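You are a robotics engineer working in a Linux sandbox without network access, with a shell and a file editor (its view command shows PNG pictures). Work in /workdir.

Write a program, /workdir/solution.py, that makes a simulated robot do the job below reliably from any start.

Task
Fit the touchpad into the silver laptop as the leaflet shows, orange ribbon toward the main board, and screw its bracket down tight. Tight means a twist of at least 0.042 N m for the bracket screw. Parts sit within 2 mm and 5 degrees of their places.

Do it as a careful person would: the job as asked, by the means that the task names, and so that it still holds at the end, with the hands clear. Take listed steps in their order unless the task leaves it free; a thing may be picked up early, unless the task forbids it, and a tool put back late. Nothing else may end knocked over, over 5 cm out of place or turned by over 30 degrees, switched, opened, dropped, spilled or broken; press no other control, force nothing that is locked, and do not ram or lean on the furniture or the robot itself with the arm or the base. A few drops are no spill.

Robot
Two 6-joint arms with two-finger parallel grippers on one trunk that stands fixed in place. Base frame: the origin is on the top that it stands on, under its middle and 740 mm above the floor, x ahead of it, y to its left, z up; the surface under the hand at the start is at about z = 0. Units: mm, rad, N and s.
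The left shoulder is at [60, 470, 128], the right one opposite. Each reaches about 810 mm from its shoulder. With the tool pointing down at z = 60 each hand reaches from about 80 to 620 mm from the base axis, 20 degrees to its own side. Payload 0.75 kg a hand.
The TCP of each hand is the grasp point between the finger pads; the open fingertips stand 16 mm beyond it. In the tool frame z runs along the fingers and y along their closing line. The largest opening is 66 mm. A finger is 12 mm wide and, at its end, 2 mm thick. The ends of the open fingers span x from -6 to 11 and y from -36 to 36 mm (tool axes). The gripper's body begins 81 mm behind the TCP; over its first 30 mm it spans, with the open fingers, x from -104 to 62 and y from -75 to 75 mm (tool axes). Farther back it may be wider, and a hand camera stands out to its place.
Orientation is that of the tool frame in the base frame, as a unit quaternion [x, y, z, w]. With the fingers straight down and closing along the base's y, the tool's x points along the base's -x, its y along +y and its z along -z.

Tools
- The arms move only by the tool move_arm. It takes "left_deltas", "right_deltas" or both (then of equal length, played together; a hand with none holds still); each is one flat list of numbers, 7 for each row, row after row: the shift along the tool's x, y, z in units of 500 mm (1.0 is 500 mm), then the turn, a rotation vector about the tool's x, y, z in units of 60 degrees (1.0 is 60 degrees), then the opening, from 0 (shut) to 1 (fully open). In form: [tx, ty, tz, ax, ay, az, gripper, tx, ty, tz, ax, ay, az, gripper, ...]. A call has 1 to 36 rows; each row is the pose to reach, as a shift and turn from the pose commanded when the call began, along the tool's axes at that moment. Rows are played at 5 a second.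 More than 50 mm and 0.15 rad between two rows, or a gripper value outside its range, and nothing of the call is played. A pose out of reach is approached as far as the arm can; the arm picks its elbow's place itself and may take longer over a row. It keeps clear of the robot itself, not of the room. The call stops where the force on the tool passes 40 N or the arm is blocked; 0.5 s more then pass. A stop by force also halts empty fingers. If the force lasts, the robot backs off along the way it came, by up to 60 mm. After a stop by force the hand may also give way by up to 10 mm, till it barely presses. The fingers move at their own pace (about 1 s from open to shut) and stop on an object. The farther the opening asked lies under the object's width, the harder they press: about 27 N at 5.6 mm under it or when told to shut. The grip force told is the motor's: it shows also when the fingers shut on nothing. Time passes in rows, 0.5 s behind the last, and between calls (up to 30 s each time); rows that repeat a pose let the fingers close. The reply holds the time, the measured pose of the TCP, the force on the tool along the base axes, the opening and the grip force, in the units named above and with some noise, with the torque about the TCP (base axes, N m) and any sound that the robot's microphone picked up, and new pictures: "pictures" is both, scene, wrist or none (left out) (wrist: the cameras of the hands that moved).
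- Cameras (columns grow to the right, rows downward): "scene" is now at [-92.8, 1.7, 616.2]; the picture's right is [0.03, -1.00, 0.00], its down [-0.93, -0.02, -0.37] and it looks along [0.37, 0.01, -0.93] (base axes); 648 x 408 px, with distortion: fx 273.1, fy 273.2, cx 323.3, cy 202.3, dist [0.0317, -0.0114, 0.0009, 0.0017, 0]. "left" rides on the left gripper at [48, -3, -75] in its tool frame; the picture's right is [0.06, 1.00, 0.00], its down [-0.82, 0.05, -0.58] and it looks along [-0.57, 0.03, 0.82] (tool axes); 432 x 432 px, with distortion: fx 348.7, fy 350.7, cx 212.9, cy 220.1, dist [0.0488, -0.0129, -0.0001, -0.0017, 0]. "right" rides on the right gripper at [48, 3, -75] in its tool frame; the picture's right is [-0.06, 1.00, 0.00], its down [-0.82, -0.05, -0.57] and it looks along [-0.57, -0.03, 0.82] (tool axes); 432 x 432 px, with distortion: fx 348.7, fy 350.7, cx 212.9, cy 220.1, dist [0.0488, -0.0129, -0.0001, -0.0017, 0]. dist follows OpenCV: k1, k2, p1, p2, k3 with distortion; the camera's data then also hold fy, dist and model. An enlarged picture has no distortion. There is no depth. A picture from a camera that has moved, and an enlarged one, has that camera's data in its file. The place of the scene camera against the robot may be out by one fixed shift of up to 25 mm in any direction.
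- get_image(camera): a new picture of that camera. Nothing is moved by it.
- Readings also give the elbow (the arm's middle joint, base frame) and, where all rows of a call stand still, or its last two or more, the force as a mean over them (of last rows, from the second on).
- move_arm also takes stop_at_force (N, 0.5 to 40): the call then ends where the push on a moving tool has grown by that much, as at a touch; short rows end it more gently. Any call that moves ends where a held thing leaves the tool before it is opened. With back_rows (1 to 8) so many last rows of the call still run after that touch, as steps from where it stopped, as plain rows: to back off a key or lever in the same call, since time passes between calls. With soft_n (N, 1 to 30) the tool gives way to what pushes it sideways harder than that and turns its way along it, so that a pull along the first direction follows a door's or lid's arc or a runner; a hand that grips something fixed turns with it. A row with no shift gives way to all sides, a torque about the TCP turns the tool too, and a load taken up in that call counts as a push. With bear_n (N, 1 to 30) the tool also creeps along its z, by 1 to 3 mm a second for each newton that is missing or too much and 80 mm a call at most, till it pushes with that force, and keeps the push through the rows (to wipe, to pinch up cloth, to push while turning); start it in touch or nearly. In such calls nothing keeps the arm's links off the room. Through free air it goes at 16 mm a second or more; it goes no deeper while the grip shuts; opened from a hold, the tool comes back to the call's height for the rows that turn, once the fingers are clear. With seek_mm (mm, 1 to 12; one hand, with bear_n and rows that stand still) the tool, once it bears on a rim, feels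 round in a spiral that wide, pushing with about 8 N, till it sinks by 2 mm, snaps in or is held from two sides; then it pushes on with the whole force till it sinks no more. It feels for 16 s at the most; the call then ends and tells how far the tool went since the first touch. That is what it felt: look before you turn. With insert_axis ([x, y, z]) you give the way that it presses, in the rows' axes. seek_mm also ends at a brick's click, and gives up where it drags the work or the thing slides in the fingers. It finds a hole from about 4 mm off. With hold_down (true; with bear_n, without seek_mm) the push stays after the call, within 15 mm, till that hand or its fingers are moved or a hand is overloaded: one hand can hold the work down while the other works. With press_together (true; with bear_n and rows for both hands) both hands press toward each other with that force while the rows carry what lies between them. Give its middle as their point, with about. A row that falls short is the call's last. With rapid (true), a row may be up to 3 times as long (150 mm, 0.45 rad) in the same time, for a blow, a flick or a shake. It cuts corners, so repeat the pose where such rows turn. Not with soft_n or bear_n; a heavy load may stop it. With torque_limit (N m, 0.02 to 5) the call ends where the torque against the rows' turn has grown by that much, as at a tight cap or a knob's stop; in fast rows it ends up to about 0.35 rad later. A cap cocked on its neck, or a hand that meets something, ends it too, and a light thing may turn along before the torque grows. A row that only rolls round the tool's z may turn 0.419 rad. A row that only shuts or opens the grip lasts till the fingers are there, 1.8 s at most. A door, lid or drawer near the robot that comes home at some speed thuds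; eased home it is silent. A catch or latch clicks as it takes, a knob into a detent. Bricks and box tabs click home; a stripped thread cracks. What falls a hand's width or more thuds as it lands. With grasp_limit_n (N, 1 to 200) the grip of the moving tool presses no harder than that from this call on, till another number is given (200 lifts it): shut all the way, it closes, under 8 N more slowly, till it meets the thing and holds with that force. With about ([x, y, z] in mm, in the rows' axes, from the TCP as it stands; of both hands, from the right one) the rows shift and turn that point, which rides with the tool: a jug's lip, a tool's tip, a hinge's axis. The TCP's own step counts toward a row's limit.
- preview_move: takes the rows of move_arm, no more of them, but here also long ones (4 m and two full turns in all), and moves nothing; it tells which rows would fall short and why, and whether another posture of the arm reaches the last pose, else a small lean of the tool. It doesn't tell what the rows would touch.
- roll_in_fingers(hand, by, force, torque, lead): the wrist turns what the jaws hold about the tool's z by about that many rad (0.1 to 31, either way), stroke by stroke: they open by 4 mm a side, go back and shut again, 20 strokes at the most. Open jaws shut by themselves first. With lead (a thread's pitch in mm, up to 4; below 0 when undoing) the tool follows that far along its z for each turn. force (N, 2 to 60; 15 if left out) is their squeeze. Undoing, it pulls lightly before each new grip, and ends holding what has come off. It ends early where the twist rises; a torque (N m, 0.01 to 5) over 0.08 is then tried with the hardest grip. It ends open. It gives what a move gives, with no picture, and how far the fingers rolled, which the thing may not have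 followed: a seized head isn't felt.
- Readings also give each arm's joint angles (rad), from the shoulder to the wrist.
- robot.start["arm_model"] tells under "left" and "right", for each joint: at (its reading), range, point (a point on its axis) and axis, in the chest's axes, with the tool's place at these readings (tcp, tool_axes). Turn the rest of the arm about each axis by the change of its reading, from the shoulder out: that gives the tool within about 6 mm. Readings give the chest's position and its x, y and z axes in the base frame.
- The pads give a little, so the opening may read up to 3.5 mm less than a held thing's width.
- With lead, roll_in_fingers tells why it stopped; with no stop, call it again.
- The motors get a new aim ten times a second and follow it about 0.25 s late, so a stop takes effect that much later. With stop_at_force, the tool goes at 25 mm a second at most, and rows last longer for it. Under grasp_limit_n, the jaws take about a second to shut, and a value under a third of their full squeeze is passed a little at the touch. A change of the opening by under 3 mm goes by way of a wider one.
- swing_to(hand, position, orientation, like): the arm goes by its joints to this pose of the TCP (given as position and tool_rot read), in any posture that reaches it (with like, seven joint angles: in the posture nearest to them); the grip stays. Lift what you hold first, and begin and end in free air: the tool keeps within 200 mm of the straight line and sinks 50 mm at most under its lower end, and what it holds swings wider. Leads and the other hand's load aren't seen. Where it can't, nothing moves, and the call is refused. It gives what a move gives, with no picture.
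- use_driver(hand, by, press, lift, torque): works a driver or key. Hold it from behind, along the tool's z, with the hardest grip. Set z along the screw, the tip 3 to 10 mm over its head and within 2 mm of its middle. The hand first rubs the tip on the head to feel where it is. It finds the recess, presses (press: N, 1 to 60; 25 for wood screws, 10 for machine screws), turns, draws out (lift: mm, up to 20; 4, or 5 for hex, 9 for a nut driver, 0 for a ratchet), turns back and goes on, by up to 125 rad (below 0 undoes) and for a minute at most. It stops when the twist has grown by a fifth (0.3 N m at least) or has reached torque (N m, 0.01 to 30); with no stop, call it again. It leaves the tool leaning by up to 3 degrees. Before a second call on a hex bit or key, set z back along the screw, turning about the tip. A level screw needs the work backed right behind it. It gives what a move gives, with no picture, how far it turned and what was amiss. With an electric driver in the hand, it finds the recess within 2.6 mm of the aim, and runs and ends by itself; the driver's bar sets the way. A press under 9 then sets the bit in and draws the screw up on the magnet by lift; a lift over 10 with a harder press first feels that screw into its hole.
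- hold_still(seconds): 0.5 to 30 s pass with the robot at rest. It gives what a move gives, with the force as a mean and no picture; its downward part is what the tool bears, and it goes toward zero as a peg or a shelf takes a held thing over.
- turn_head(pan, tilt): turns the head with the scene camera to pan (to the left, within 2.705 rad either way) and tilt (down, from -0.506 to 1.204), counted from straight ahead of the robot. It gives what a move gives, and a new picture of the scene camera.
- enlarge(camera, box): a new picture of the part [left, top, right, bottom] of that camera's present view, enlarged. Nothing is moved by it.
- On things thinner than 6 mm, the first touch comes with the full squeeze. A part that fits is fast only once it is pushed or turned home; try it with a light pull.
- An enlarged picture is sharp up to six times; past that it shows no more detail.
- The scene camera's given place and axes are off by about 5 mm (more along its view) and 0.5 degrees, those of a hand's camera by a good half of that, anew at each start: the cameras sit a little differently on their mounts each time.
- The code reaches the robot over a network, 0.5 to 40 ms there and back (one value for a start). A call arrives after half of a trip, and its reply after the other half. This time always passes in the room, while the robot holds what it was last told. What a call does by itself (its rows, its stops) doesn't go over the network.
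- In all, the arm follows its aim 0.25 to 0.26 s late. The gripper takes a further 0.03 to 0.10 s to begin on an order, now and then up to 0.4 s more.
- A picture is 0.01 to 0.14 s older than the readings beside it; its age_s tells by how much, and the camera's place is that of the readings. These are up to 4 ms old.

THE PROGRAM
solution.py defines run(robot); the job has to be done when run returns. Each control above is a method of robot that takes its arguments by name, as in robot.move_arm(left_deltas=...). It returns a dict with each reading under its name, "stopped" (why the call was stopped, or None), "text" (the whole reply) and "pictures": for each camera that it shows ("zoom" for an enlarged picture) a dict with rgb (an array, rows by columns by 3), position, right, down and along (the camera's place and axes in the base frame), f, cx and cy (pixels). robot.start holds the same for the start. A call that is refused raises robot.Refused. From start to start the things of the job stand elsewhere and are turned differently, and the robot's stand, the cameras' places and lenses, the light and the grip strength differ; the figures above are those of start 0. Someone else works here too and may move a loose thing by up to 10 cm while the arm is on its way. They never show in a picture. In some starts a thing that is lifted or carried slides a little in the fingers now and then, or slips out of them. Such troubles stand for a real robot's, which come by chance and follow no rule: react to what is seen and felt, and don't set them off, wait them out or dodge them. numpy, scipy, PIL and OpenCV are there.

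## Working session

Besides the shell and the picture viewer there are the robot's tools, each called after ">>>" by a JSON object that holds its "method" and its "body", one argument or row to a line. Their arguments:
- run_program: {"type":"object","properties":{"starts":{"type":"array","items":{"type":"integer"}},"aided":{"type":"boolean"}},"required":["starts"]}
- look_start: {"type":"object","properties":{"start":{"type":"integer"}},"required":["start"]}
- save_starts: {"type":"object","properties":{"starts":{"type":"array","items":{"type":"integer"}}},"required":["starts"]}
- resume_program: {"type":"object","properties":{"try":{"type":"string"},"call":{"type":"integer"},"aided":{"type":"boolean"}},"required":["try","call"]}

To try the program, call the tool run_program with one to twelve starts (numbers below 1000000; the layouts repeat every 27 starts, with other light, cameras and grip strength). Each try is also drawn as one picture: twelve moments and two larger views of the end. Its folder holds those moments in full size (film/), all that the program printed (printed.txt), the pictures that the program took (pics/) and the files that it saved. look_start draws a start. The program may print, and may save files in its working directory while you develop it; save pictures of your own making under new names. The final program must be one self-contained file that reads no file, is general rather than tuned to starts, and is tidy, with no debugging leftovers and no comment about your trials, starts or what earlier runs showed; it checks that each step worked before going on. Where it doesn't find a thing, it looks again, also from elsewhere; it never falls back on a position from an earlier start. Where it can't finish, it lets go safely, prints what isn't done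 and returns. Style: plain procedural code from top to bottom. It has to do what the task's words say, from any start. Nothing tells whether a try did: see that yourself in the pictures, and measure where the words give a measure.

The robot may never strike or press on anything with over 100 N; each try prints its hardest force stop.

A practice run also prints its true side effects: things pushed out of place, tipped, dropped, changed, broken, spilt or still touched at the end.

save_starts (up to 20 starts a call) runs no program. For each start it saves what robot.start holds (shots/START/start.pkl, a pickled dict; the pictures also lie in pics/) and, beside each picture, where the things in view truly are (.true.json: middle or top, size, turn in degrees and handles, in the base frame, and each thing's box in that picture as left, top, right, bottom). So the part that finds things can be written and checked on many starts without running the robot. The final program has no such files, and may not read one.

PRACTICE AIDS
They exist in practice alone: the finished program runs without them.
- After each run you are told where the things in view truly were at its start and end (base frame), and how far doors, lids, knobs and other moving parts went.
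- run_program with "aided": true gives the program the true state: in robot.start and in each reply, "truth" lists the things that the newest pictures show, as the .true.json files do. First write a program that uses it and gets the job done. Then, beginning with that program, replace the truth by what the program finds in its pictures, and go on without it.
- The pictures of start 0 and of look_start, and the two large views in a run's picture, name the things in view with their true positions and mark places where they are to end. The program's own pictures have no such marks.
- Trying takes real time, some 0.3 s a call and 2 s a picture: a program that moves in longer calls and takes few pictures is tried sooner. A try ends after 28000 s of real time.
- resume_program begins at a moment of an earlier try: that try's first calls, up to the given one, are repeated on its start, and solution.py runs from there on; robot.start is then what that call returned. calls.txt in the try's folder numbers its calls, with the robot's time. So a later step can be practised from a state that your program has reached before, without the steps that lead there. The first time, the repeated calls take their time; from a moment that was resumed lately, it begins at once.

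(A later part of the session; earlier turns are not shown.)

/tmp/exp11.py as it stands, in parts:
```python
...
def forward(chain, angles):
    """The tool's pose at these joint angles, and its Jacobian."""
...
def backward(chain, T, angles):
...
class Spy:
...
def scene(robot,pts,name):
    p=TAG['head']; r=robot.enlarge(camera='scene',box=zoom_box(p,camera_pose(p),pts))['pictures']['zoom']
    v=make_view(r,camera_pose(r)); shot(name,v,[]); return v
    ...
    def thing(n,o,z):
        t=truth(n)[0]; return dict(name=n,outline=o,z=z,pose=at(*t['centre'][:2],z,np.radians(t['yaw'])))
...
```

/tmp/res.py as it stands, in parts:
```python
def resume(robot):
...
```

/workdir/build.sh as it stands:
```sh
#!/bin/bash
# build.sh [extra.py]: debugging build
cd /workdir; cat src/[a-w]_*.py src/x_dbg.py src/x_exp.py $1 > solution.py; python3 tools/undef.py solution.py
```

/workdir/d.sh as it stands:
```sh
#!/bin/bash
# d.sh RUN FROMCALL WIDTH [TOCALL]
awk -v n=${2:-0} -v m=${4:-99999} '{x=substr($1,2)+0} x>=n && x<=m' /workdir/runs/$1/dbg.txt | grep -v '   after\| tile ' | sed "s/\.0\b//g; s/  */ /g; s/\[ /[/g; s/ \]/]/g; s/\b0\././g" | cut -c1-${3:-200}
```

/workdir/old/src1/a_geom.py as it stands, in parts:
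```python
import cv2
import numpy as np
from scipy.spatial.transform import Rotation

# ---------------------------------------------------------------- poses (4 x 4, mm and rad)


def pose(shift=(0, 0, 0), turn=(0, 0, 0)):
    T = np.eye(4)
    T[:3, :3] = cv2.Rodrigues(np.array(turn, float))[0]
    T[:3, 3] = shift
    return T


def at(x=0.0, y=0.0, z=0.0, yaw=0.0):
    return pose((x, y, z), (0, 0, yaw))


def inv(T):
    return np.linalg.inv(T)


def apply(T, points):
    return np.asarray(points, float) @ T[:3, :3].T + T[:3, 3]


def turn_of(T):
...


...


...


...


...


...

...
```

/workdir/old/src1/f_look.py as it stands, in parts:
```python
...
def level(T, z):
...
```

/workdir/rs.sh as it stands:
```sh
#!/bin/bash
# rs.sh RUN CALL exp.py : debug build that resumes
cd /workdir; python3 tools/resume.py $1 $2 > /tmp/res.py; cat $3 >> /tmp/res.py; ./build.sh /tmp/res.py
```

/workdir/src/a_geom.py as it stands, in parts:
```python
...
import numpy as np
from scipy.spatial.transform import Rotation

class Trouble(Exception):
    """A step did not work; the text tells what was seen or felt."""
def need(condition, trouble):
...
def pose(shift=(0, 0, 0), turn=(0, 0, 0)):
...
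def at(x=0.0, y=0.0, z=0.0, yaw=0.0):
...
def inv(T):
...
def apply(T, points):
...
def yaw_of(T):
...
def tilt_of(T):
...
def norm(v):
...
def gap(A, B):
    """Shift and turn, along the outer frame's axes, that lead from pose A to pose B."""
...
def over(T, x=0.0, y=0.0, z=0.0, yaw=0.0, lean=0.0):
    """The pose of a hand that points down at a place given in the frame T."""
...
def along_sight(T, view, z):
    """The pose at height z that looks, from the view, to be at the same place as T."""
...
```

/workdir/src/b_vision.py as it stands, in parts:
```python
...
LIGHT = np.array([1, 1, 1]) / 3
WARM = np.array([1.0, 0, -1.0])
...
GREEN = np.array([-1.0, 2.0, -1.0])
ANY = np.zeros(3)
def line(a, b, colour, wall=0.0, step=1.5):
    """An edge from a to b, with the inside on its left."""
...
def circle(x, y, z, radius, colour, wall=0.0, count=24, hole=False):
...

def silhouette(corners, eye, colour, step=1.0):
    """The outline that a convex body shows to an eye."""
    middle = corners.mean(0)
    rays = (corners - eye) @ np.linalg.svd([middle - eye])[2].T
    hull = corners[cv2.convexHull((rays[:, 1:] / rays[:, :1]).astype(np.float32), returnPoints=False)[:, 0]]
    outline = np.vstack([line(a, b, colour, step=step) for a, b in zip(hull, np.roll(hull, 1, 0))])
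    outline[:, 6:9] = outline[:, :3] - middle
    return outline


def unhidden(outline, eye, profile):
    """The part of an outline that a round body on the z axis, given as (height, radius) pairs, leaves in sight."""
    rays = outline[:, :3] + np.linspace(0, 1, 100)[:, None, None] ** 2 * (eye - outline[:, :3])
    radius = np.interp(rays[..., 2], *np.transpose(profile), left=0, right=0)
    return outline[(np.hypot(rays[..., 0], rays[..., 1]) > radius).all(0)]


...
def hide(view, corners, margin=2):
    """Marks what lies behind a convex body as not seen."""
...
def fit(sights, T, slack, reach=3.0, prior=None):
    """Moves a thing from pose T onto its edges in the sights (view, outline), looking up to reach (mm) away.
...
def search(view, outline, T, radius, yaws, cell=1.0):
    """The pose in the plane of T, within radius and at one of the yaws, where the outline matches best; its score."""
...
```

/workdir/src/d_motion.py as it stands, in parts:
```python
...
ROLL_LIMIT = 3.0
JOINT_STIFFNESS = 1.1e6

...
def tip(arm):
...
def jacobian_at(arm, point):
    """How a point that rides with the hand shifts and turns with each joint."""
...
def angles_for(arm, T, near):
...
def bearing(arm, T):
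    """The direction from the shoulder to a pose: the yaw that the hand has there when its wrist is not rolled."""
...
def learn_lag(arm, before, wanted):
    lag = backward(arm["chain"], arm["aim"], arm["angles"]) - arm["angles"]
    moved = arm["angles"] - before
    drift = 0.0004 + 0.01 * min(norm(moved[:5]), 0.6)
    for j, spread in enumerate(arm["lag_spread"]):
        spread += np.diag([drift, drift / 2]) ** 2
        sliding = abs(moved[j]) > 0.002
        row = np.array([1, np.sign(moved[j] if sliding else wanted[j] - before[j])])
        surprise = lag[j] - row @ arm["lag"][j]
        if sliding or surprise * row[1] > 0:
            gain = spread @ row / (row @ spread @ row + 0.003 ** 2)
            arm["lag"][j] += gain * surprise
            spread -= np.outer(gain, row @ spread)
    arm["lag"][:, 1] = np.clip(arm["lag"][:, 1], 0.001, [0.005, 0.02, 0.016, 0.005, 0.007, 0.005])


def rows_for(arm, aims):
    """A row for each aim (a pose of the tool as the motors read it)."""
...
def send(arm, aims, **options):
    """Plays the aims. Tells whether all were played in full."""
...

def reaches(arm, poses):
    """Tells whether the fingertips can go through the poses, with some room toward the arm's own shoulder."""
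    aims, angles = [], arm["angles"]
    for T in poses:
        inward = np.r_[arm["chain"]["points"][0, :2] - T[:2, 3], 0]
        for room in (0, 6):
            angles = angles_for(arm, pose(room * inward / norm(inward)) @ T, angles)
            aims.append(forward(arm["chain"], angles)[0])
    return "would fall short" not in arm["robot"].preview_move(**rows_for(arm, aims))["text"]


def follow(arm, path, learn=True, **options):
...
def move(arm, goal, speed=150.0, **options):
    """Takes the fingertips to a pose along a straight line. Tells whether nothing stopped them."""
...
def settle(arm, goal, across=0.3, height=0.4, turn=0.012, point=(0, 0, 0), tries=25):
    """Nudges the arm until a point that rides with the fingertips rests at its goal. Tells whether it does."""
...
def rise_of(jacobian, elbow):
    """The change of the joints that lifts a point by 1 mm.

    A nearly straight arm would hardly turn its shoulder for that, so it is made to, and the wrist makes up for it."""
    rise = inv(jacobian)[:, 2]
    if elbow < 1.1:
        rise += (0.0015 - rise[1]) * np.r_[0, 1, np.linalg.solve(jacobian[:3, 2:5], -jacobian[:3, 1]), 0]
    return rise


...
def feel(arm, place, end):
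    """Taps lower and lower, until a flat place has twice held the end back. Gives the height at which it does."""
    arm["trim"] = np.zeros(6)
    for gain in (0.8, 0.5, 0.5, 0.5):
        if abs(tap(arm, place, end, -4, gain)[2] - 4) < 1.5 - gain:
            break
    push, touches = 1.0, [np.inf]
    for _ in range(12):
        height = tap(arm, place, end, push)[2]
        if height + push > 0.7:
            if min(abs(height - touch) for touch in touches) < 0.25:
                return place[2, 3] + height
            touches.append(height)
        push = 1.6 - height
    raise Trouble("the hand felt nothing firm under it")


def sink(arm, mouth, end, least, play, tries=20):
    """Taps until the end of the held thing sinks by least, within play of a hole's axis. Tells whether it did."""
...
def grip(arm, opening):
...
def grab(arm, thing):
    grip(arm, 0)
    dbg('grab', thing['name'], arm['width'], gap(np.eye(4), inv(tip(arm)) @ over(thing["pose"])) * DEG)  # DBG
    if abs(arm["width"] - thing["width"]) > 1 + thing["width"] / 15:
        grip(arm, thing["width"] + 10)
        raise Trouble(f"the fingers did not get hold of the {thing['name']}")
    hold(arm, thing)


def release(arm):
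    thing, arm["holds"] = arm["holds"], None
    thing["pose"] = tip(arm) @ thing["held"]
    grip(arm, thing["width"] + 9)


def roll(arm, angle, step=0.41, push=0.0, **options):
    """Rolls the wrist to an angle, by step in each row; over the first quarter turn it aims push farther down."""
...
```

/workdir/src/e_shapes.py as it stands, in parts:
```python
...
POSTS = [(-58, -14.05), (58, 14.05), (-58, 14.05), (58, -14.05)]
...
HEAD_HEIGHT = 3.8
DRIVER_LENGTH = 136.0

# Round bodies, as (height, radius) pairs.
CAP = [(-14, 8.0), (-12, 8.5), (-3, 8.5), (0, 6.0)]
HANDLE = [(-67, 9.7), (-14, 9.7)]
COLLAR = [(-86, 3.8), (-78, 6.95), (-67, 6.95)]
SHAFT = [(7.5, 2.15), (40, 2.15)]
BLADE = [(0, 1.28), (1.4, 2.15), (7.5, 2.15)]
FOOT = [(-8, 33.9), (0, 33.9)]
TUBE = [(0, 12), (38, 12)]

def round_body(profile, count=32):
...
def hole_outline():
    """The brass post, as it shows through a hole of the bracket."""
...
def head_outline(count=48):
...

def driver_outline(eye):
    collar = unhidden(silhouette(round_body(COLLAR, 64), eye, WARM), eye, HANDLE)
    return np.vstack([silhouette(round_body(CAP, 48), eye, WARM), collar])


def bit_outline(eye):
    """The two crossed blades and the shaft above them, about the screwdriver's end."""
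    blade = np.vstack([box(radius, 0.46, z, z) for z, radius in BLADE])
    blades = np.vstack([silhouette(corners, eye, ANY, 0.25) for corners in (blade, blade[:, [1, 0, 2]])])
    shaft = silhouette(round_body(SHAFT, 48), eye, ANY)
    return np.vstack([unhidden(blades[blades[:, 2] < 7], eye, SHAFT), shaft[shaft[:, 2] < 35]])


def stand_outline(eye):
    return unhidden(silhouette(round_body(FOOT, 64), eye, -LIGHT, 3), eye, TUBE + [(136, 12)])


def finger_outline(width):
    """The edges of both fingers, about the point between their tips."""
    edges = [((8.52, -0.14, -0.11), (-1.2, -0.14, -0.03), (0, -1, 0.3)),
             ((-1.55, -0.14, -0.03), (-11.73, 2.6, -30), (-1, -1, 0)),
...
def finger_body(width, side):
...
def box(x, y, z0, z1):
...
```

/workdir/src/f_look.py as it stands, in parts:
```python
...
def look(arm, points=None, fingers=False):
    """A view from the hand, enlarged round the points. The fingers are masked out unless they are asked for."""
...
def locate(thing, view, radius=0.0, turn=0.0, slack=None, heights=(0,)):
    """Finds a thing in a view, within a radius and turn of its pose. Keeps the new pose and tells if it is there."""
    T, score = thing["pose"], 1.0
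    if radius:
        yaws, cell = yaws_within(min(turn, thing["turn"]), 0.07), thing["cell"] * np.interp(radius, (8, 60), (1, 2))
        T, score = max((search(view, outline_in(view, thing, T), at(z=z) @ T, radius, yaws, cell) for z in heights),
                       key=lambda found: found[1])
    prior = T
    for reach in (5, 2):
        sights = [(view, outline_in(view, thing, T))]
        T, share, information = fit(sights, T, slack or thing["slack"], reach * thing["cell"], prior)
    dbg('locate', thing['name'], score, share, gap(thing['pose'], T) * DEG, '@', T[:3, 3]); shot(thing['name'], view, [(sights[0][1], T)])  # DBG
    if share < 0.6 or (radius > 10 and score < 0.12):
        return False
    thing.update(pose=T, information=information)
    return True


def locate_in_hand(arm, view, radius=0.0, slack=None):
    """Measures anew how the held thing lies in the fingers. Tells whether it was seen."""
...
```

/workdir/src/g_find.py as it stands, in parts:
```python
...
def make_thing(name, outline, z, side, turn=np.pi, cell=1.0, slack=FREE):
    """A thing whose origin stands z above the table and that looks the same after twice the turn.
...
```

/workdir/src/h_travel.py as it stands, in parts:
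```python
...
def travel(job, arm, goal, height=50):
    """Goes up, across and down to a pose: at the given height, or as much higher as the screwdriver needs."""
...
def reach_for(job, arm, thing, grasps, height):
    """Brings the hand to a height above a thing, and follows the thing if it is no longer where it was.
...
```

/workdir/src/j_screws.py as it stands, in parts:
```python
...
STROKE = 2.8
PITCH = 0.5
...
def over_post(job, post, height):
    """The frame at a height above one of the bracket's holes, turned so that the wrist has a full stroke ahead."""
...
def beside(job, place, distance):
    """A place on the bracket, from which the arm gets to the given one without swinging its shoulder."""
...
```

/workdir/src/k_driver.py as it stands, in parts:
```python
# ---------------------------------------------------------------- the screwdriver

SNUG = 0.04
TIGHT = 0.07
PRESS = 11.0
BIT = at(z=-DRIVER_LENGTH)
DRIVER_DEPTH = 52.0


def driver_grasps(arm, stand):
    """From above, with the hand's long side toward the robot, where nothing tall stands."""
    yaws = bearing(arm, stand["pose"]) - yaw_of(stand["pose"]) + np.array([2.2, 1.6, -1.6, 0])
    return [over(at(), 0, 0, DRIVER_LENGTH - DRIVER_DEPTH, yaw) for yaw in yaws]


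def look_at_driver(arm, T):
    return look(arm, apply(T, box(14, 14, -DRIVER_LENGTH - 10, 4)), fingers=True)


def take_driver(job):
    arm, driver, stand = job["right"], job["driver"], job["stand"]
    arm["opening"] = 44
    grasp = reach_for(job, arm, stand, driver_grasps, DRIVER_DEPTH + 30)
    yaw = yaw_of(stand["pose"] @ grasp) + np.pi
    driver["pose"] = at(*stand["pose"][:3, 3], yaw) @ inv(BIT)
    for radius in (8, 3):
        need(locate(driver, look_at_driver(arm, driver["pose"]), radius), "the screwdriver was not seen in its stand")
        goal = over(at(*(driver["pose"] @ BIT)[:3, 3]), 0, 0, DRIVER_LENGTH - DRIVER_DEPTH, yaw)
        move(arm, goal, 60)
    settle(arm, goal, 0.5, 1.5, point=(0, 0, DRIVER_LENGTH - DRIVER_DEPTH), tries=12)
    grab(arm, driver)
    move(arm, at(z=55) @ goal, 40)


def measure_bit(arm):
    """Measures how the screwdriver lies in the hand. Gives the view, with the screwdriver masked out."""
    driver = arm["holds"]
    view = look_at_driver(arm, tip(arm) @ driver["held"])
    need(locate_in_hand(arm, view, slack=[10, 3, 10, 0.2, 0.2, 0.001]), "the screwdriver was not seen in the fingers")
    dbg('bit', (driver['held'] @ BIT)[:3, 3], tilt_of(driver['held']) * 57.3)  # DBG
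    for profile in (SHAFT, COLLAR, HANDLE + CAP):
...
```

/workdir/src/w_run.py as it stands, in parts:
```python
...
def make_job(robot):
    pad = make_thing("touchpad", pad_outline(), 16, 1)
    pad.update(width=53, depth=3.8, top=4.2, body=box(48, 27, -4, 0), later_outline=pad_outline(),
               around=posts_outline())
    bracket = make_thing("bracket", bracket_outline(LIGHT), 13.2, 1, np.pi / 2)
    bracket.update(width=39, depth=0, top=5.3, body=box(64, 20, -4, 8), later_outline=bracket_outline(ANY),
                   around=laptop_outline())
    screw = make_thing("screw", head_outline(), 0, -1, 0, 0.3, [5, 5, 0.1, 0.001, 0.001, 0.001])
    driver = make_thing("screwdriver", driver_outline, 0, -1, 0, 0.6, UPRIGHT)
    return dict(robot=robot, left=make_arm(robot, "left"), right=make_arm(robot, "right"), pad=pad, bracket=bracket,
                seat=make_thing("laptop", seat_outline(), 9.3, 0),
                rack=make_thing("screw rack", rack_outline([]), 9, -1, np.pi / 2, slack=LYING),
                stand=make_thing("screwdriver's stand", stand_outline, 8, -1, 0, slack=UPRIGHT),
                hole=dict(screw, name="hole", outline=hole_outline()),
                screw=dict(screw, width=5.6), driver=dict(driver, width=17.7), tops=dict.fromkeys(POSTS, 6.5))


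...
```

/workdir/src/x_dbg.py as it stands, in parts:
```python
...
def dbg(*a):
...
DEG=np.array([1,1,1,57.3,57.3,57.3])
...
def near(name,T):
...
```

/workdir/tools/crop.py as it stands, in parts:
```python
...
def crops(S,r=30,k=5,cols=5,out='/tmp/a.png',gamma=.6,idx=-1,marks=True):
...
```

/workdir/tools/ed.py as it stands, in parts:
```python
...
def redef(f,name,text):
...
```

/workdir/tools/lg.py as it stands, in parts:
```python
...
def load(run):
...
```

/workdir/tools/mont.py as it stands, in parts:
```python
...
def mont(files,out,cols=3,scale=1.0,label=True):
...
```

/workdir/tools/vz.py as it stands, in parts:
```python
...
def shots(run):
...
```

View /tmp/a.png

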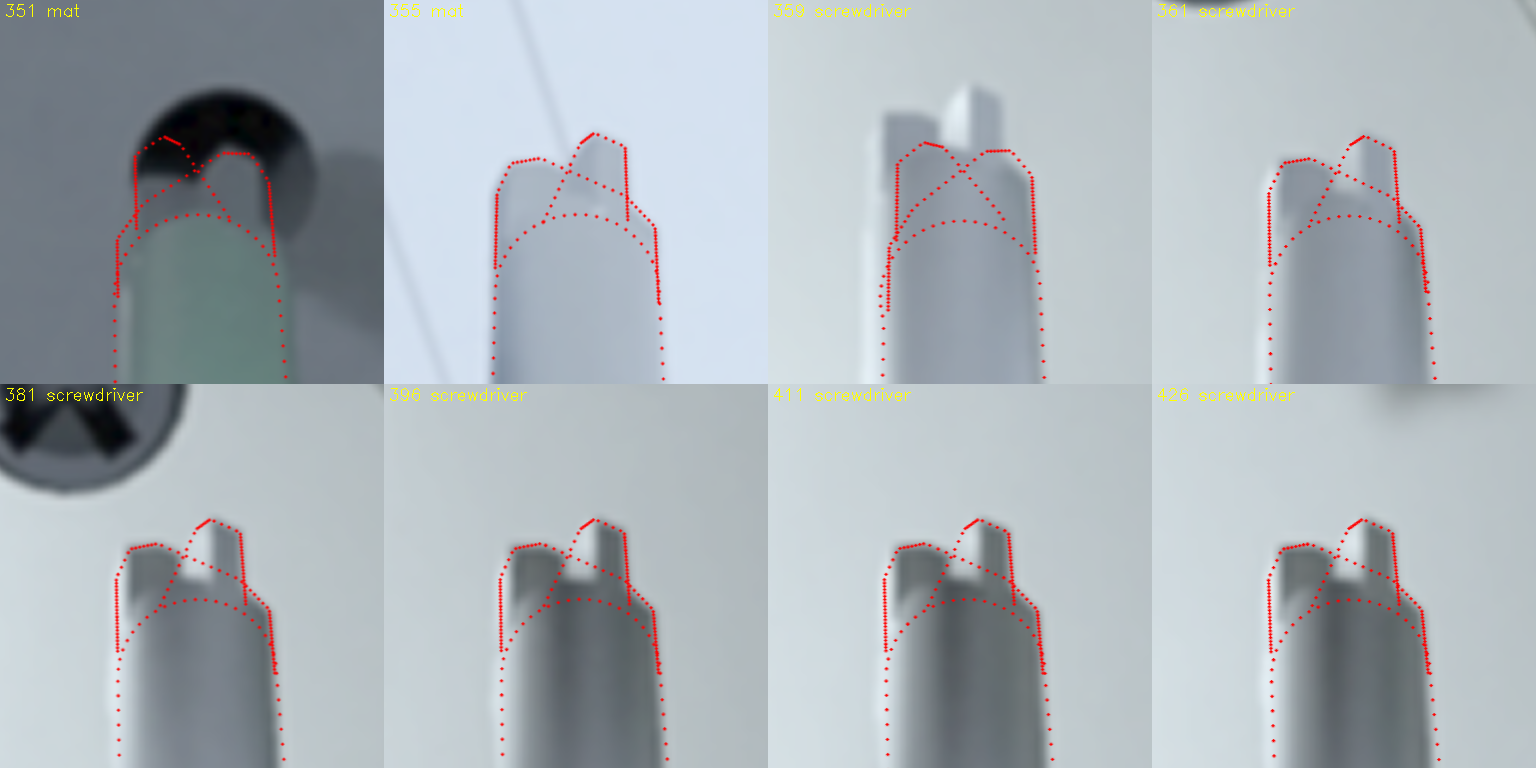

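```bash
cd /workdir; cp -r src old/src2; python3 - <<'E'
from tools.ed import *
sub('a_geom.py','from scipy.spatial.transform','from scipy.spatial import ConvexHull\nfrom scipy.spatial.transform')
redef('b_vision.py','silhouette','''def seen_from(eye, points):
    return (points - eye)[:, :2] / (eye - points)[:, 2:]


def silhouette(corners, eye, colour, hiders=(), step=1.0):
    """The outline that a convex body shows to an eye above it, where other convex bodies don't cover it."""
    hull = corners[ConvexHull(seen_from(eye, corners)).vertices]
    outline = np.vstack([line(a, b, colour, step=step) for a, b in zip(hull, np.roll(hull, 1, 0))])
    outline[:, 6:9] = outline[:, :3] - corners.mean(0)
    for hider in hiders:
        sides = ConvexHull(seen_from(eye, hider)).equations
        outline = outline[(seen_from(eye, outline[:, :3]) @ sides[:, :2].T + sides[:, 2] > 0).any(1)]
    return outline
''')
redef('b_vision.py','unhidden','')
sub('e_shapes.py','SHAFT = [(7.5, 2.15), (40, 2.15)]\nBLADE = [(0, 1.28), (1.4, 2.15), (7.5, 2.15)]','SHAFT = [(6, 2.15), (50, 2.15)]\nBLADE = [(0, 1.28), (1.4, 2.15), (6, 2.15)]',
 'TUBE = [(0, 12), (38, 12)]','TUBE = [(0, 12), (136, 12)]','DRIVER_LENGTH = 136.0\n','DRIVER_LENGTH = 136.0\nTUBE_TOP = 38.0\n')
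redef('e_shapes.py','driver_outline','''def collar_outline(eye):
    return silhouette(round_body(COLLAR, 64), eye, WARM, [round_body(HANDLE)], 0.7)


def driver_outline(eye):
    return np.vstack([silhouette(round_body(CAP, 48), eye, WARM), collar_outline(eye)])
''')
redef('e_shapes.py','bit_outline','''def bit_outline(eye):
    """The two crossed blades and the shaft above them, about the screwdriver's end."""
    blade = np.vstack([box(radius, 0.46, z, z) for z, radius in BLADE])
    bodies = [blade, blade[:, [1, 0, 2]], round_body(SHAFT)]
    outline = np.vstack([silhouette(body, eye, -LIGHT, bodies[:k] + bodies[k + 1:], step)
                         for k, (body, step) in enumerate(zip(bodies, (0.15, 0.15, 1)))])
    return outline[outline[:, 2] < 20]
''')
redef('e_shapes.py','stand_outline','''def stand_outline(eye):
    return silhouette(round_body(FOOT, 64), eye, -LIGHT, [round_body(TUBE)], 3)


def socket_outline():
    return circle(0, 0, 0, 2.3, -LIGHT, count=48)
''')
E
python3 - <<'E'
from tools.crop import *
out=[]
for r in ('047_start0','048_start0'):
  L=load(r)
  for s in shots(r):
    if s['name'] not in('mat','screwdriver'): continue
    arm=[l for l in L if l['n']==s['n']][0]['arms']['right']
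    v=s['view']; v['clear'][3:-3,3:-3]=255
    res=[]
    for ph in np.arange(6)*np.pi/12:
        T=tip(arm)@at(0,0,43)@pose(turn=(0,np.pi,0))@at(yaw=ph)
        o=bit_outline(apply(inv(T),v['pose'][:3,3]))
        T,sc=search(v,o,T,5,[0],.12); P=T
        for re in (.6,.24):
            o=bit_outline(apply(inv(T),v['pose'][:3,3]))
            T,sh,_=fit([(v,o)],T,[3,3,.01,.02,.002,.15],re,P)
        H=inv(tip(arm))@T; res.append((sc,sh,H[:3,3],np.degrees(yaw_of(pose(turn=(0,np.pi,0))@H)),o,T))
    print(s['n'],*[f"{a[0]:.2f} {a[1]:.2f} {a[2][0]:.1f} {a[2][1]:.1f} {a[3]:.0f} |" for a in res],len(o))
    b=max(res,key=lambda a:a[1]); out.append(dict(s,items=[(b[4],b[5])]))
crops(out[:4],32,6,4)
# stand geometry from the views at known heights
L=load('046_start0')
for s in shots('046_start0'):
    if s['name'] in("open","up","screwdriver's stand"):
        v=s['view']; T=at(320,-278,10.5)
        if s['name']!="screwdriver's stand":
            arm=[l for l in L if l['n']==s['n']][0]['arms']['right']
            for side in (-1,1): hide(v, apply(tip(arm), finger_body(arm["width"], side)), 3)
        th=make_thing('s',stand_outline,8,-1,0,slack=[30,30,30,.003,.003,.001]); th['pose']=T
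        print(s['n'],locate(th,v,8),th['pose'][:3,3],v['pose'][:3,3])
E
```

```text
351 0.51 0.38 2.2 1.5 -6 | 0.43 0.42 2.2 1.3 6 | 0.45 0.42 2.0 0.9 27 | 0.49 0.50 1.6 1.2 50 | 0.44 0.51 1.6 1.2 66 | 0.46 0.34 2.7 1.2 77 | 172
355 0.43 0.74 -0.6 0.7 -7 | 0.35 0.51 0.4 0.7 19 | 0.33 0.81 -0.2 0.6 56 | 0.43 0.94 -0.1 0.7 59 | 0.50 0.99 -0.1 0.8 61 | 0.43 0.99 -0.1 0.8 61 | 154
359 0.34 0.62 -1.7 1.0 33 | 0.44 0.52 -1.8 0.8 30 | 0.46 0.54 -1.7 0.9 29 | 0.42 0.47 -1.5 1.0 51 | 0.46 0.58 -0.2 0.9 61 | 0.47 0.61 -0.2 1.2 71 | 140
361 0.39 0.70 -1.6 0.8 23 | 0.45 0.64 -1.6 0.8 25 | 0.45 0.64 -0.6 0.8 42 | 0.41 0.65 -0.4 1.0 53 | 0.46 0.63 -0.2 0.8 60 | 0.47 0.53 -0.7 0.9 63 | 153
381 0.38 0.54 -1.5 1.0 28 | 0.52 0.63 -1.4 0.9 21 | 0.53 0.54 -1.4 0.9 25 | 0.48 0.62 -0.1 0.9 62 | 0.55 0.59 -0.1 0.9 62 | 0.55 0.42 -0.8 1.0 63 | 155
396 0.45 0.45 -1.6 1.3 23 | 0.59 0.83 -1.8 1.2 45 | 0.58 0.63 -1.3 0.9 23 | 0.53 0.61 0.0 0.9 62 | 0.62 0.58 0.0 0.9 62 | 0.55 0.45 -0.9 1.0 63 | 152
411 0.51 0.50 -1.5 1.2 20 | 0.59 0.51 -1.5 1.2 21 | 0.57 0.57 -1.7 1.2 45 | 0.54 0.55 -0.3 0.8 44 | 0.63 0.58 0.1 0.9 62 | 0.55 0.58 0.1 0.9 62 | 153
426 0.48 0.43 -1.5 1.3 21 | 0.61 0.57 -1.2 0.9 21 | 0.59 0.54 -1.2 0.9 25 | 0.53 0.43 0.2 1.2 72 | 0.62 0.57 0.1 0.9 62 | 0.55 0.41 -0.6 1.0 63 | 155
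323 True [ 318.959 -276.287   21.268] [ 292.664 -233.192  265.623]
332 True [ 319.816 -277.366   10.809] [ 293.072 -234.765  165.541]
337 False [ 320.  -278.    10.5] [ 292.793 -235.049  146.552]
343 False [ 320.  -278.    10.5] [ 295.655 -232.969  145.349]
349 False [ 320.  -278.    10.5] [ 291.694 -235.038  188.425]
```

View /tmp/a.png

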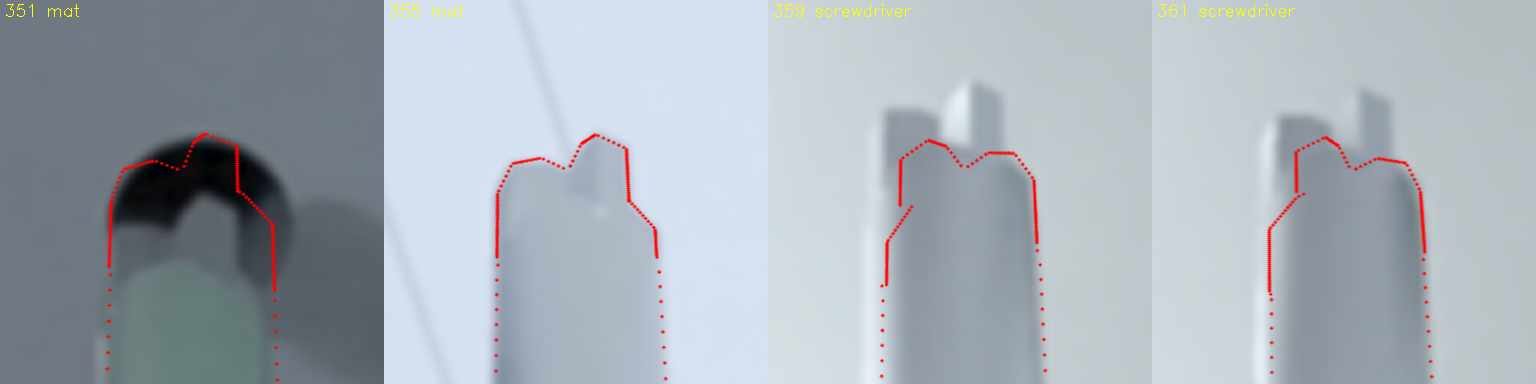

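```bash
cd /workdir; python3 - <<'E'
from tools.crop import *
L=load('046_start0'); out=[]; V=[]
for s in shots('046_start0'):
    if s['name'] in("open","up","screwdriver's stand"):
        v=s['view']; T=at(319.8,-277.4,10.8)
        if s['name']!="screwdriver's stand":
            arm=[l for l in L if l['n']==s['n']][0]['arms']['right']
            for side in (-1,1): hide(v, apply(tip(arm), finger_body(arm["width"], side)), 3)
        o=stand_outline(apply(inv(T),v['pose'][:3,3]))
        out.append(dict(s,items=[(np.vstack([o,circle(0,0,38,12,ANY),circle(0,0,38,2.3,ANY,count=8)]),T)]))
crops(out[:3]+out[4:],100,2,4,gamma=1)
E
```

```text
(no output)
```

View /tmp/a.png

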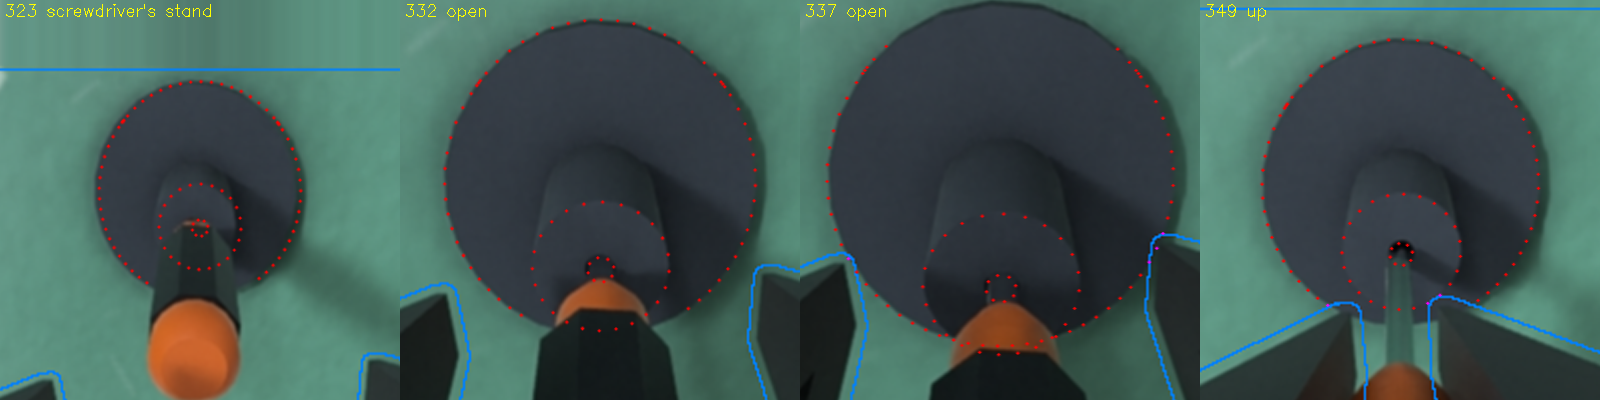

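```bash
cd /workdir; ls shots/5 shots/5/pics; python3 - <<'E'
import json,glob,cv2,numpy as np
from tools.lg import *
ims=[]
for s in range(40):
    f=glob.glob(f'shots/{s}/**/*scene.png',recursive=True)[0]; im=cv2.imread(f)
    t=json.load(open(f.replace('.png','.true.json')))
    t=t if isinstance(t,list) else t.get('things')
    b=[x for x in t if 'stand' in x['name']]
    if not b: continue
    b=b[0]['box']; c=((b[0]+b[2])/2,(b[1]+b[3])/2)
    im=cv2.resize(cv2.getRectSubPix(im,(80,80),c),None,fx=2,fy=2); cv2.putText(im,str(s),(4,16),0,.55,(0,255,255),1); ims.append(im)
mont(ims,'/tmp/a.png',10)
E
```

```text
shots/5:
pics
start.pkl

shots/5/pics:
000_left.json
000_left.png
000_left.true.json
000_right.json
000_right.png
000_right.true.json
000_scene.json
000_scene.png
000_scene.true.json
```

View /tmp/a.png

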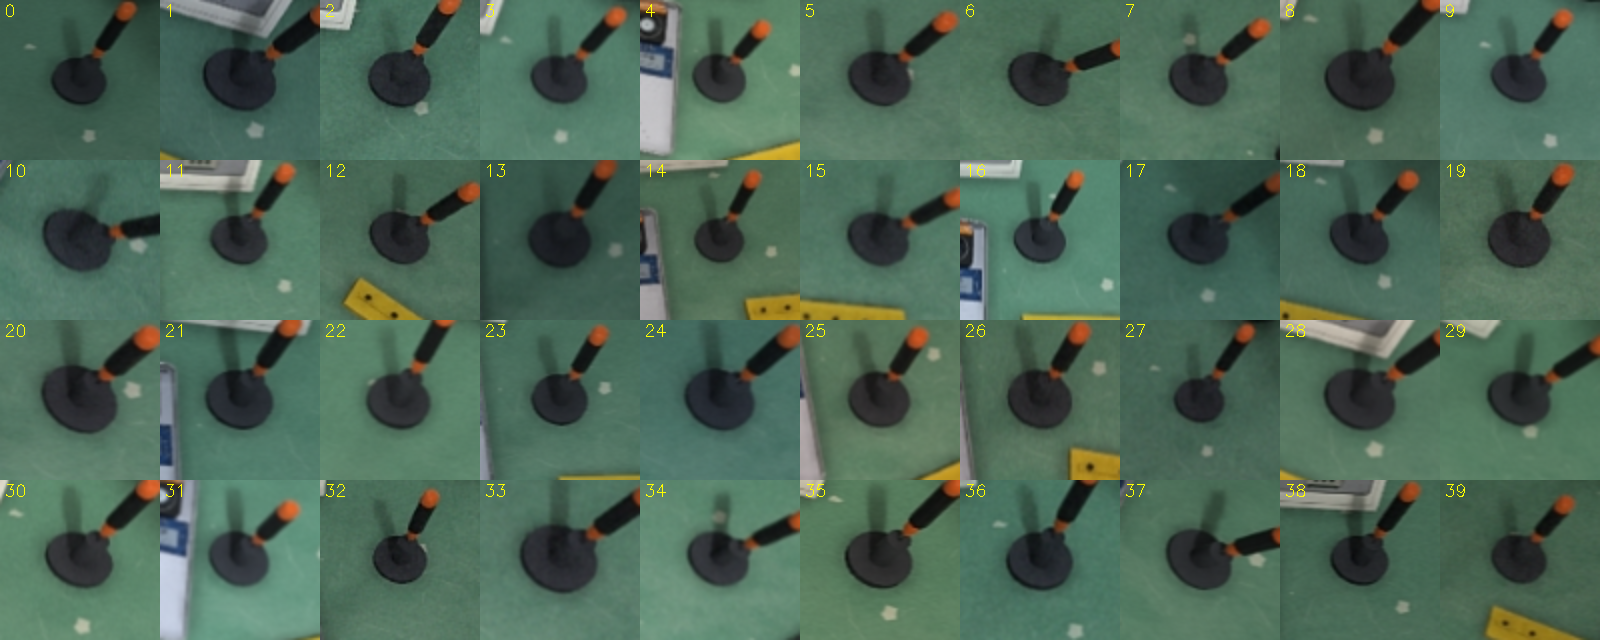

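```bash
cd /workdir; python3 - <<'E'
from tools.ed import *
sub('e_shapes.py','TUBE = [(0, 12), (136, 12)]','TUBE = [(0, 12), (90, 12)]','eye, -LIGHT, [round_body(TUBE)], 3)','eye, -GREEN, [round_body(TUBE)], 3)','circle(0, 0, 0, 2.3, -LIGHT, count=48)','circle(0, 0, 0, 2.65, -LIGHT, count=48)','FOOT = [(-8, 33.9), (0, 33.9)]','FOOT = [(-8, 34.3), (0, 34.3)]')
sub('d_motion.py','JOINT_STIFFNESS = 1.1e6','JOINT_STIFFNESS = 3e5','rise += (0.0015 - rise[1])','rise -= (0.0035 + rise[1])')
redef('d_motion.py','roll','''def roll(arm, angle, step=0.41, press=0.0, **options):
    """Rolls the wrist to an angle, by step in each row. As it begins, the joints build up a press (N) downward."""
    aim = backward(arm["chain"], arm["aim"], arm["angles"])
    load = -jacobian_at(arm, tip(arm)[:3, 3])[2] * press / JOINT_STIFFNESS
    turn = np.clip(angle - arm["angles"][5], -34 * step, 34 * step)
    yaws = np.linspace(0, turn, int(abs(turn) / step) + 2)
    send(arm, [forward(arm["chain"], aim + load * min(1, k / 3))[0] @ at(yaw=yaw) for k, yaw in enumerate(yaws)][1:],
         **options)
''')
redef('d_motion.py','reaches','''def reaches(arm, poses):
    """Tells whether the fingertips can go through the poses, with some room toward the arm's own shoulder."""
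    angles = angles_for(arm, poses[0], arm["angles"])
    aims = [arm["aim"] @ at(yaw=part * (angles[5] - arm["angles"][5])) for part in (0.25, 0.5, 0.75, 1)]
    for T in poses:
        inward = np.r_[arm["chain"]["points"][0, :2] - T[:2, 3], 0]
        for room in (0, 6):
            angles = angles_for(arm, pose(room * inward / norm(inward)) @ T, angles)
            aims.append(forward(arm["chain"], angles)[0])
    return "would fall short" not in arm["robot"].preview_move(**rows_for(arm, aims))["text"]
''')
sub('w_run.py','driver=dict(driver, width=17.7), tops=dict.fromkeys(POSTS, 6.5))','driver=dict(driver, width=12.3))',
 '''                hole=dict(screw, name="hole", outline=hole_outline()),
''','''                hole=dict(screw, name="hole", outline=hole_outline()),
                socket=dict(screw, name="socket", outline=socket_outline()),
''')
open('/workdir/src/k_driver.py','w').write('''# ---------------------------------------------------------------- the screwdriver

SNUG = 0.04
TIGHT = 0.07
PRESS = 9.0
BIT = at(z=-DRIVER_LENGTH)
PALM = 92.5


def driver_grasps(arm, stand):
    """From above, with the fingers closing toward the shoulder: the way that the hand gives when its palm lands."""
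    yaws = bearing(arm, stand["pose"]) - yaw_of(stand["pose"]) + np.array([1.6, -1.6, 2.4, 0])
    return [over(at(), 0, 0, DRIVER_LENGTH - PALM, yaw) for yaw in yaws]


def sight_driver(job, radius):
    driver = job["driver"]
    view = look(job["right"], apply(driver["pose"], box(14, 14, -90, 4)))
    need(locate(driver, view, radius), "the screwdriver was not seen in its stand")


def take_driver(job):
    """Takes it with its cap against the palm, so that it neither slides nor swings when it is pressed."""
    arm, driver, stand = job["right"], job["driver"], job["stand"]
    arm["opening"] = 44
    grasp = reach_for(job, arm, stand, driver_grasps, PALM + 25)
    yaw = yaw_of(stand["pose"] @ grasp) + np.pi
    driver.update(pose=at(*stand["pose"][:3, 3], yaw) @ inv(BIT), outline=driver_outline)
    for radius, height in ((8, 42), (3, 8)):
        sight_driver(job, radius)
        goal = over(at(*driver["pose"][:3, 3], yaw), z=-PALM)
        move(arm, at(z=height) @ goal, 60)
    settle(arm, at(z=5) @ goal, 0.5, 1.5, 0.008, point=(0, 0, -PALM), tries=12)
    for push in (0, 2, 4, 6):
        move(arm, at(z=-push) @ goal, 15, learn=False)
        dbg('palm', push, gap(goal, tip(arm)) * DEG, arm['force'])  # DBG
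        if gap(goal, tip(arm))[2] + push > 1.5:
            break
    grab(arm, driver)
    driver.update(held=over(at(z=-PALM)), outline=collar_outline)
    move(arm, at(z=TUBE_TOP + 20) @ goal, 40, learn=False)


def bit_in_hand(arm):
    return over(at(*(arm["holds"]["held"] @ BIT)[:3, 3]))


def look_past_bit(arm):
    """Follows the screwdriver's small swing about its cap. Gives a view of the bit and of what lies under it."""
    driver = arm["holds"]
    view = look(arm, apply(tip(arm) @ driver["held"] @ BIT, box(12, 12, -16, 64)), fingers=True)
    seen = locate_in_hand(arm, view, slack=[0.02, 0.02, 0.3, 0.1, 0.1, 0.001])
    need(seen, "the screwdriver was not seen in the fingers")
    dbg('bit', (driver['held'] @ BIT)[:3, 3], driver['held'][:3, 3])  # DBG
    return view


def find_bit(job, side):
    """Measures where the bit is in the hand. It is shiny, and shows well only against the laptop's plain floor."""
    arm, driver = job["right"], job["driver"]
    for distance, turn in ((85, 2.0), (95, 0.7), (85, -0.7), (110, -2.0), (110, STROKE)):
        goal = over_post(job, (side * distance, 0), 30) @ at(yaw=turn - STROKE) @ inv(bit_in_hand(arm))
        travel(job, arm, goal, goal[2, 3])
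        view, fits = look_past_bit(arm), []
        for yaw in np.arange(6) * np.pi / 12:
            bit = make_thing("bit", bit_outline, 0, 0, 0, 0.12, [3, 3, 0.01, 0.02, 0.02, 0.15])
            bit["pose"] = driver["pose"] @ BIT @ at(yaw=yaw)
            fits += [bit] * locate(bit, view, 6)
        bit = max(fits, key=lambda found: found["share"], default=None)
        if bit and bit["share"] > 0.88:
            x, y, _ = apply(inv(driver["pose"] @ BIT), bit["pose"][:3, 3])
            collar = BIT @ at(z=54)
            driver["held"] = driver["held"] @ collar @ pose(turn=(y / 54, -x / 54, 0)) @ inv(collar)
            dbg('FOUND BIT', bit['share'], (driver['held'] @ BIT)[:3, 3], driver['held'][:3, 3])  # DBG
            return
    raise Trouble("the screwdriver's bit was not seen")


def sight_under_bit(arm, thing, radius):
    """Locates a thing that lies under the bit. Gives the view."""
    view = look_past_bit(arm)
    hide(view, apply(arm["holds"]["pose"] @ BIT, round_body(BLADE + SHAFT)))
    need(locate(thing, view, radius), f"the {thing['name']} was not seen under the bit")
    return view


def hover(arm, place):
    """The hand's pose with the bit over a place, just far enough aside for the camera to see past it."""
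    return place @ at(3, 0, 13) @ inv(bit_in_hand(arm))


def drive_screw(job, post):
    """Runs a screw down in fast strokes until it is snug, then turns it slowly until it is tight."""
    arm, screw, bracket = job["right"], job["screw"], job["bracket"]
    if not arm["holds"]:
        take_driver(job)
    find_bit(job, np.sign(post[0]))
    screw.update(pose=over_post(job, post, 6), outline=head_outline())
    travel(job, arm, hover(arm, screw["pose"]), 0)
    floor, top, snug = None, None, False
    for _ in range(16):
        view = sight_under_bit(arm, screw, 7)
        bracket["pose"][:2, 3] += gap(over_post(job, post, 0), screw["pose"])[:2]
        end = bit_in_hand(arm)
        floor = floor or feel(arm, beside(job, level(screw["pose"], bracket["z"]), 9), end)
        top = top or feel(arm, beside(job, screw["pose"], 2.4), end)
        head = screw["pose"] = along_sight(screw["pose"], view, top)
        stopped = False
        if sink(arm, head, end, 0.6, 1.5, 8):
            roll(arm, STROKE, 0.1 if snug else 0.41, PRESS, torque_limit=TIGHT if snug else SNUG)
            stopped = "torque" in (arm["reply"]["stopped"] or "")
            top = floor + HEAD_HEIGHT if stopped else max(floor + HEAD_HEIGHT, top - PITCH * STROKE / np.pi)
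        else:
            top = None
        height = (tip(arm) @ end)[2, 3] - floor
        dbg('STROKE', head[2, 3] - floor, gap(head, tip(arm) @ end)[:2], height, arm['force'], tilt_of(tip(arm)) * 57.3, arm['angles'][5], stopped, arm['reply']['right_moment'][2], arm['width'], near('screw', head))  # DBG
        move(arm, hover(arm, head) @ at(yaw=arm["angles"][5] + STROKE), 60, learn=False)
        roll(arm, -STROKE)
        need(not stopped or height < 2.3, "a screw turns hard before its head is down")
        if stopped and snug:
            return
        snug = snug or stopped
    raise Trouble("a screw does not get tight")


def put_driver_back(job):
    arm, driver, stand, socket = job["right"], job["driver"], job["stand"], job["socket"]
    lift = at(z=TUBE_TOP, yaw=bearing(arm, stand["pose"]) + 1.6)
    for height, radius in ((45, 110), (0, 8)):
        goal = at(z=height) @ hover(arm, at(*stand["pose"][:3, 3]) @ lift)
        travel(job, arm, goal, goal[2, 3])
        need(locate(stand, look(arm), radius), "the screwdriver's stand was not seen")
    socket["pose"] = at(*stand["pose"][:3, 3]) @ lift
    view = sight_under_bit(arm, socket, 4)
    end = bit_in_hand(arm)
    mouth = along_sight(socket["pose"], view, feel(arm, beside(job, socket["pose"], 7), end))
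    need(sink(arm, mouth, end, 2, 2.5), "the screwdriver did not go into its stand")
    goal = at(z=-TUBE_TOP) @ mouth @ inv(driver["held"] @ BIT)
    for height in (28, 1):
        move(arm, at(z=height) @ goal, 20, learn=False)
        dbg('lower', height, gap(goal, tip(arm)) * DEG, arm['force'])  # DBG
        need(gap(goal, tip(arm))[2] < height + 5, "the screwdriver did not go into its stand")
    release(arm, 44)
    driver["outline"] = driver_outline
    move(arm, at(z=PALM + 25) @ goal, 60)
    sight_driver(job, 6)


''')
redef('d_motion.py','release','''def release(arm, opening):
    thing, arm["holds"] = arm["holds"], None
    thing["pose"] = tip(arm) @ thing["held"]
    grip(arm, opening)
''')
sub('i_parts.py','release(arm)','release(arm, part["width"] + 9)')
sub('j_screws.py','release(arm)','release(arm, 15)')
sub('d_motion.py','grip(arm, thing["width"] + 10)','grip(arm, thing["width"] + 12)')
sub('f_look.py','thing.update(pose=T, information=information)','thing.update(pose=T, share=share, information=information)')
E
cat > exp/drive.py <<'E'
def run(robot):
    job=resume(robot); arm=job['right']; job['driver']['width']=12.3
    for post in (POSTS[2],POSTS[1]):
        drive_screw(job,post)
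    put_driver_back(job)
E
./rs.sh 034_start0 315 exp/drive.py
```

```text
(no output)
```

>>> {"method": "resume_program", "body": {
  "try": "034_start0",
  "call": 315,
  "aided": true
}}

```text
start 0: the program crashed; ended at 544 s after 41 calls; force stops 0; side effects: tp driver is still touched; picture: runs/050_start0/film.png
truly, at the start (base frame, mm): green touchpad middle [277.0, 342.0, 14.0], turned -103.0 degrees; touchpad bracket middle [190.0, 367.0, 16.0], turned -108.0 degrees; leaflet middle [497.0, 49.0, 133.0], turned -97.0 degrees; small screwdriver middle [325.0, -286.0, 76.0], turned -85.0 degrees; silver laptop middle [208.0, 30.0, 10.0], turned -90.0 degrees; screwdriver stand middle [324.0, -285.0, 23.0], turned -85.0 degrees; parts board middle [234.0, 354.0, 6.0], turned -106.0 degrees; duct tape middle [530.0, -390.0, 24.0], turned -90.0 degrees; screw rack middle [14.0, -237.0, 7.0], turned -77.0 degrees; mug middle [520.0, 430.0, 48.0], turned 60.0 degrees
truly, at the end (base frame, mm): green touchpad middle [139.0, 28.0, 11.0], turned -90.0 degrees; touchpad bracket middle [139.0, 28.0, 18.0], turned -90.0 degrees; bracket screw middle [125.0, 86.0, 17.0], turned 101.0 degrees; bracket screw middle [153.0, 86.0, 17.0], turned 96.0 degrees; small screwdriver middle [153.0, 87.0, 88.0], turned 27.0 degrees; silver laptop middle [208.0, 29.0, 10.0], turned -90.0 degrees; parts board middle [234.0, 354.0, 6.0], turned -106.0 degrees; leaflet middle [497.0, 49.0, 133.0], turned -97.0 degrees; mug middle [520.0, 430.0, 48.0], turned 60.0 degrees; screw rack middle [16.0, -236.0, 7.0], turned -77.0 degrees; screwdriver stand middle [324.0, -285.0, 23.0], turned -85.0 degrees
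Traceback (most recent call last):
  File "solution.py", line 1436, in run
    drive_screw(job,post)
    ~~~~~~~~~~~^^^^^^^^^^
  File "solution.py", line 1271, in drive_screw
    roll(arm, STROKE, 0.1 if snug else 0.41, PRESS, torque_limit=TIGHT if snug else SNUG)
    ~~~~^^^^^^^^^^^^^^^^^^^^^^^^^^^^^^^^^^^^^^^^^^^^^^^^^^^^^^^^^^^^^^^^^^^^^^^^^^^^^^^^^
  File "solution.py", line 618, in roll
    send(arm, [forward(arm["chain"], aim + load * min(1, k / 3))[0] @ at(yaw=yaw) for k, yaw in enumerate(yaws)][1:],
    ~~~~^^^^^^^^^^^^^^^^^^^^^^^^^^^^^^^^^^^^^^^^^^^^^^^^^^^^^^^^^^^^^^^^^^^^^^^^^^^^^^^^^^^^^^^^^^^^^^^^^^^^^^^^^^^^^
  File "solution.py", line 456, in send
    reply = arm["robot"].move_arm(**rows_for(arm, aims), **options)
  File "solution.py", line 1393, in call
    r=getattr(s._r,name)(**kw); TAG['n']+=1; s._log(name,kw,r); return r
Refused: row 1 steps farther than a row can; nothing moved
```

```bash
cd /workdir; ./d.sh 050_start0 0 150 | grep -v 'locate screwdriver \|locate bit' | head -110
```

```text
[316 472s] grasp screwdriver's stand [317.41 -276.27 51.5] -1.7 0
[322 486s] locate screwdriver's stand .58 1 [1.67 .07 .34 .03 -.1 .] @ [319.09 -276.19 8.34]
[330 494s] palm 0 [.26 1.04 .24 .24 -.01 -.02] [.5 .7 6.]
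[331 495s] palm 2 [.48 1.14 .04 .28 -.06 -.03] [-2.4 -.4 10.6]
[332 496s] grab screwdriver 12.3 [.2 .76 -92.45 .14 -.57 -.06]
[337 506s] bit [-.4 .36 43.46] [-. -. -92.54]
[337 506s] FOUND BIT 1 [-.62 .28 43.46] [.34 .12 -92.53]
[341 511s] bit [-.42 .23 43.39] [.34 .12 -92.61]
[341 511s] locate screw .72 1 [-2.06 -3.9 .01 . -. -.] @ [143.39 92.1 20.61]
[342 513s] tap -4 [1.3 -.48 12.2] -1.7 1.66
[343 515s] tap -4 [.2 .72 5.78] -2.1 .94
[344 518s] tap -4 [-.47 -.02 4.64] -3.2 .57
[345 520s] tap 1 [-.64 -.46 .61] -1.3 .12
[346 522s] tap .99 [.15 .19 .5] -1.4 .17
[347 525s] tap -4 [.14 .37 11.76] -2.9 1.52
[348 527s] tap -4 [1.23 -.27 5.43] -3 .65
[349 530s] tap -4 [.01 -.52 5.35] -2.5 .63
[350 532s] tap -4 [-.93 -.27 3.14] -3.4 .29
[351 534s] tap 1 [-.19 1.13 .83] -2.2 .19
[352 536s] tap .77 [-.17 -.02 .72] -2.2 .18
[353 539s] tap 1.8 [-.31 .19 -.5] -3.4 .1
[354 541s] tap 1.8 [-.11 .68 -.51] -2 .09
[355 544s] tap 1.8 [.3 .35 -.71] -3 .32
```

```bash
cd /workdir; python3 - <<'E'
from tools.ed import *
redef('d_motion.py','roll','''def press(arm, force):
    """Moves each joint's aim on by as much as the joint gives under a force (N) from below."""
    aim = backward(arm["chain"], arm["aim"], arm["angles"])
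    load = -jacobian_at(arm, tip(arm)[:3, 3])[2] * force / JOINT_STIFFNESS
    send(arm, [forward(arm["chain"], aim + part * load)[0] for part in (0.4, 0.7, 1)])


def roll(arm, angle, step=0.41, **options):
    """Rolls the wrist to an angle, by step in each row."""
    turn = np.clip(angle - arm["angles"][5], -34 * step, 34 * step)
    send(arm, [arm["aim"] @ at(yaw=yaw) for yaw in np.linspace(0, turn, int(abs(turn) / step) + 2)[1:]], **options)
''')
sub('d_motion.py','''    arm["trim"] = np.zeros(6)
    for gain''','    for gain','''    arm["lag"][:, 1] = np.clip(''','''    arm["trim"] = np.zeros(6)
    arm["lag"][:, 1] = np.clip(''')
sub('k_driver.py','''0.6, 1.5, 8):
            roll(arm, STROKE, 0.1 if snug else 0.41, PRESS, ''','''0.4, 1.5, 8):
            press(arm, PRESS)
            dbg('pressed', gap(head, tip(arm) @ end)[:3], arm['force'], tilt_of(tip(arm)) * 57.3)  # DBG
            roll(arm, STROKE, 0.1 if snug else 0.41, ''')
E
cat > exp/drive.py <<'E'
def run(robot):
    job=resume(robot); arm=job['right']; job['driver']['outline']=collar_outline
    for post in (POSTS[2],POSTS[1]):
        drive_screw(job,post)
    put_driver_back(job)
E
./rs.sh 050_start0 333 exp/drive.py
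```

```text
(no output)
```

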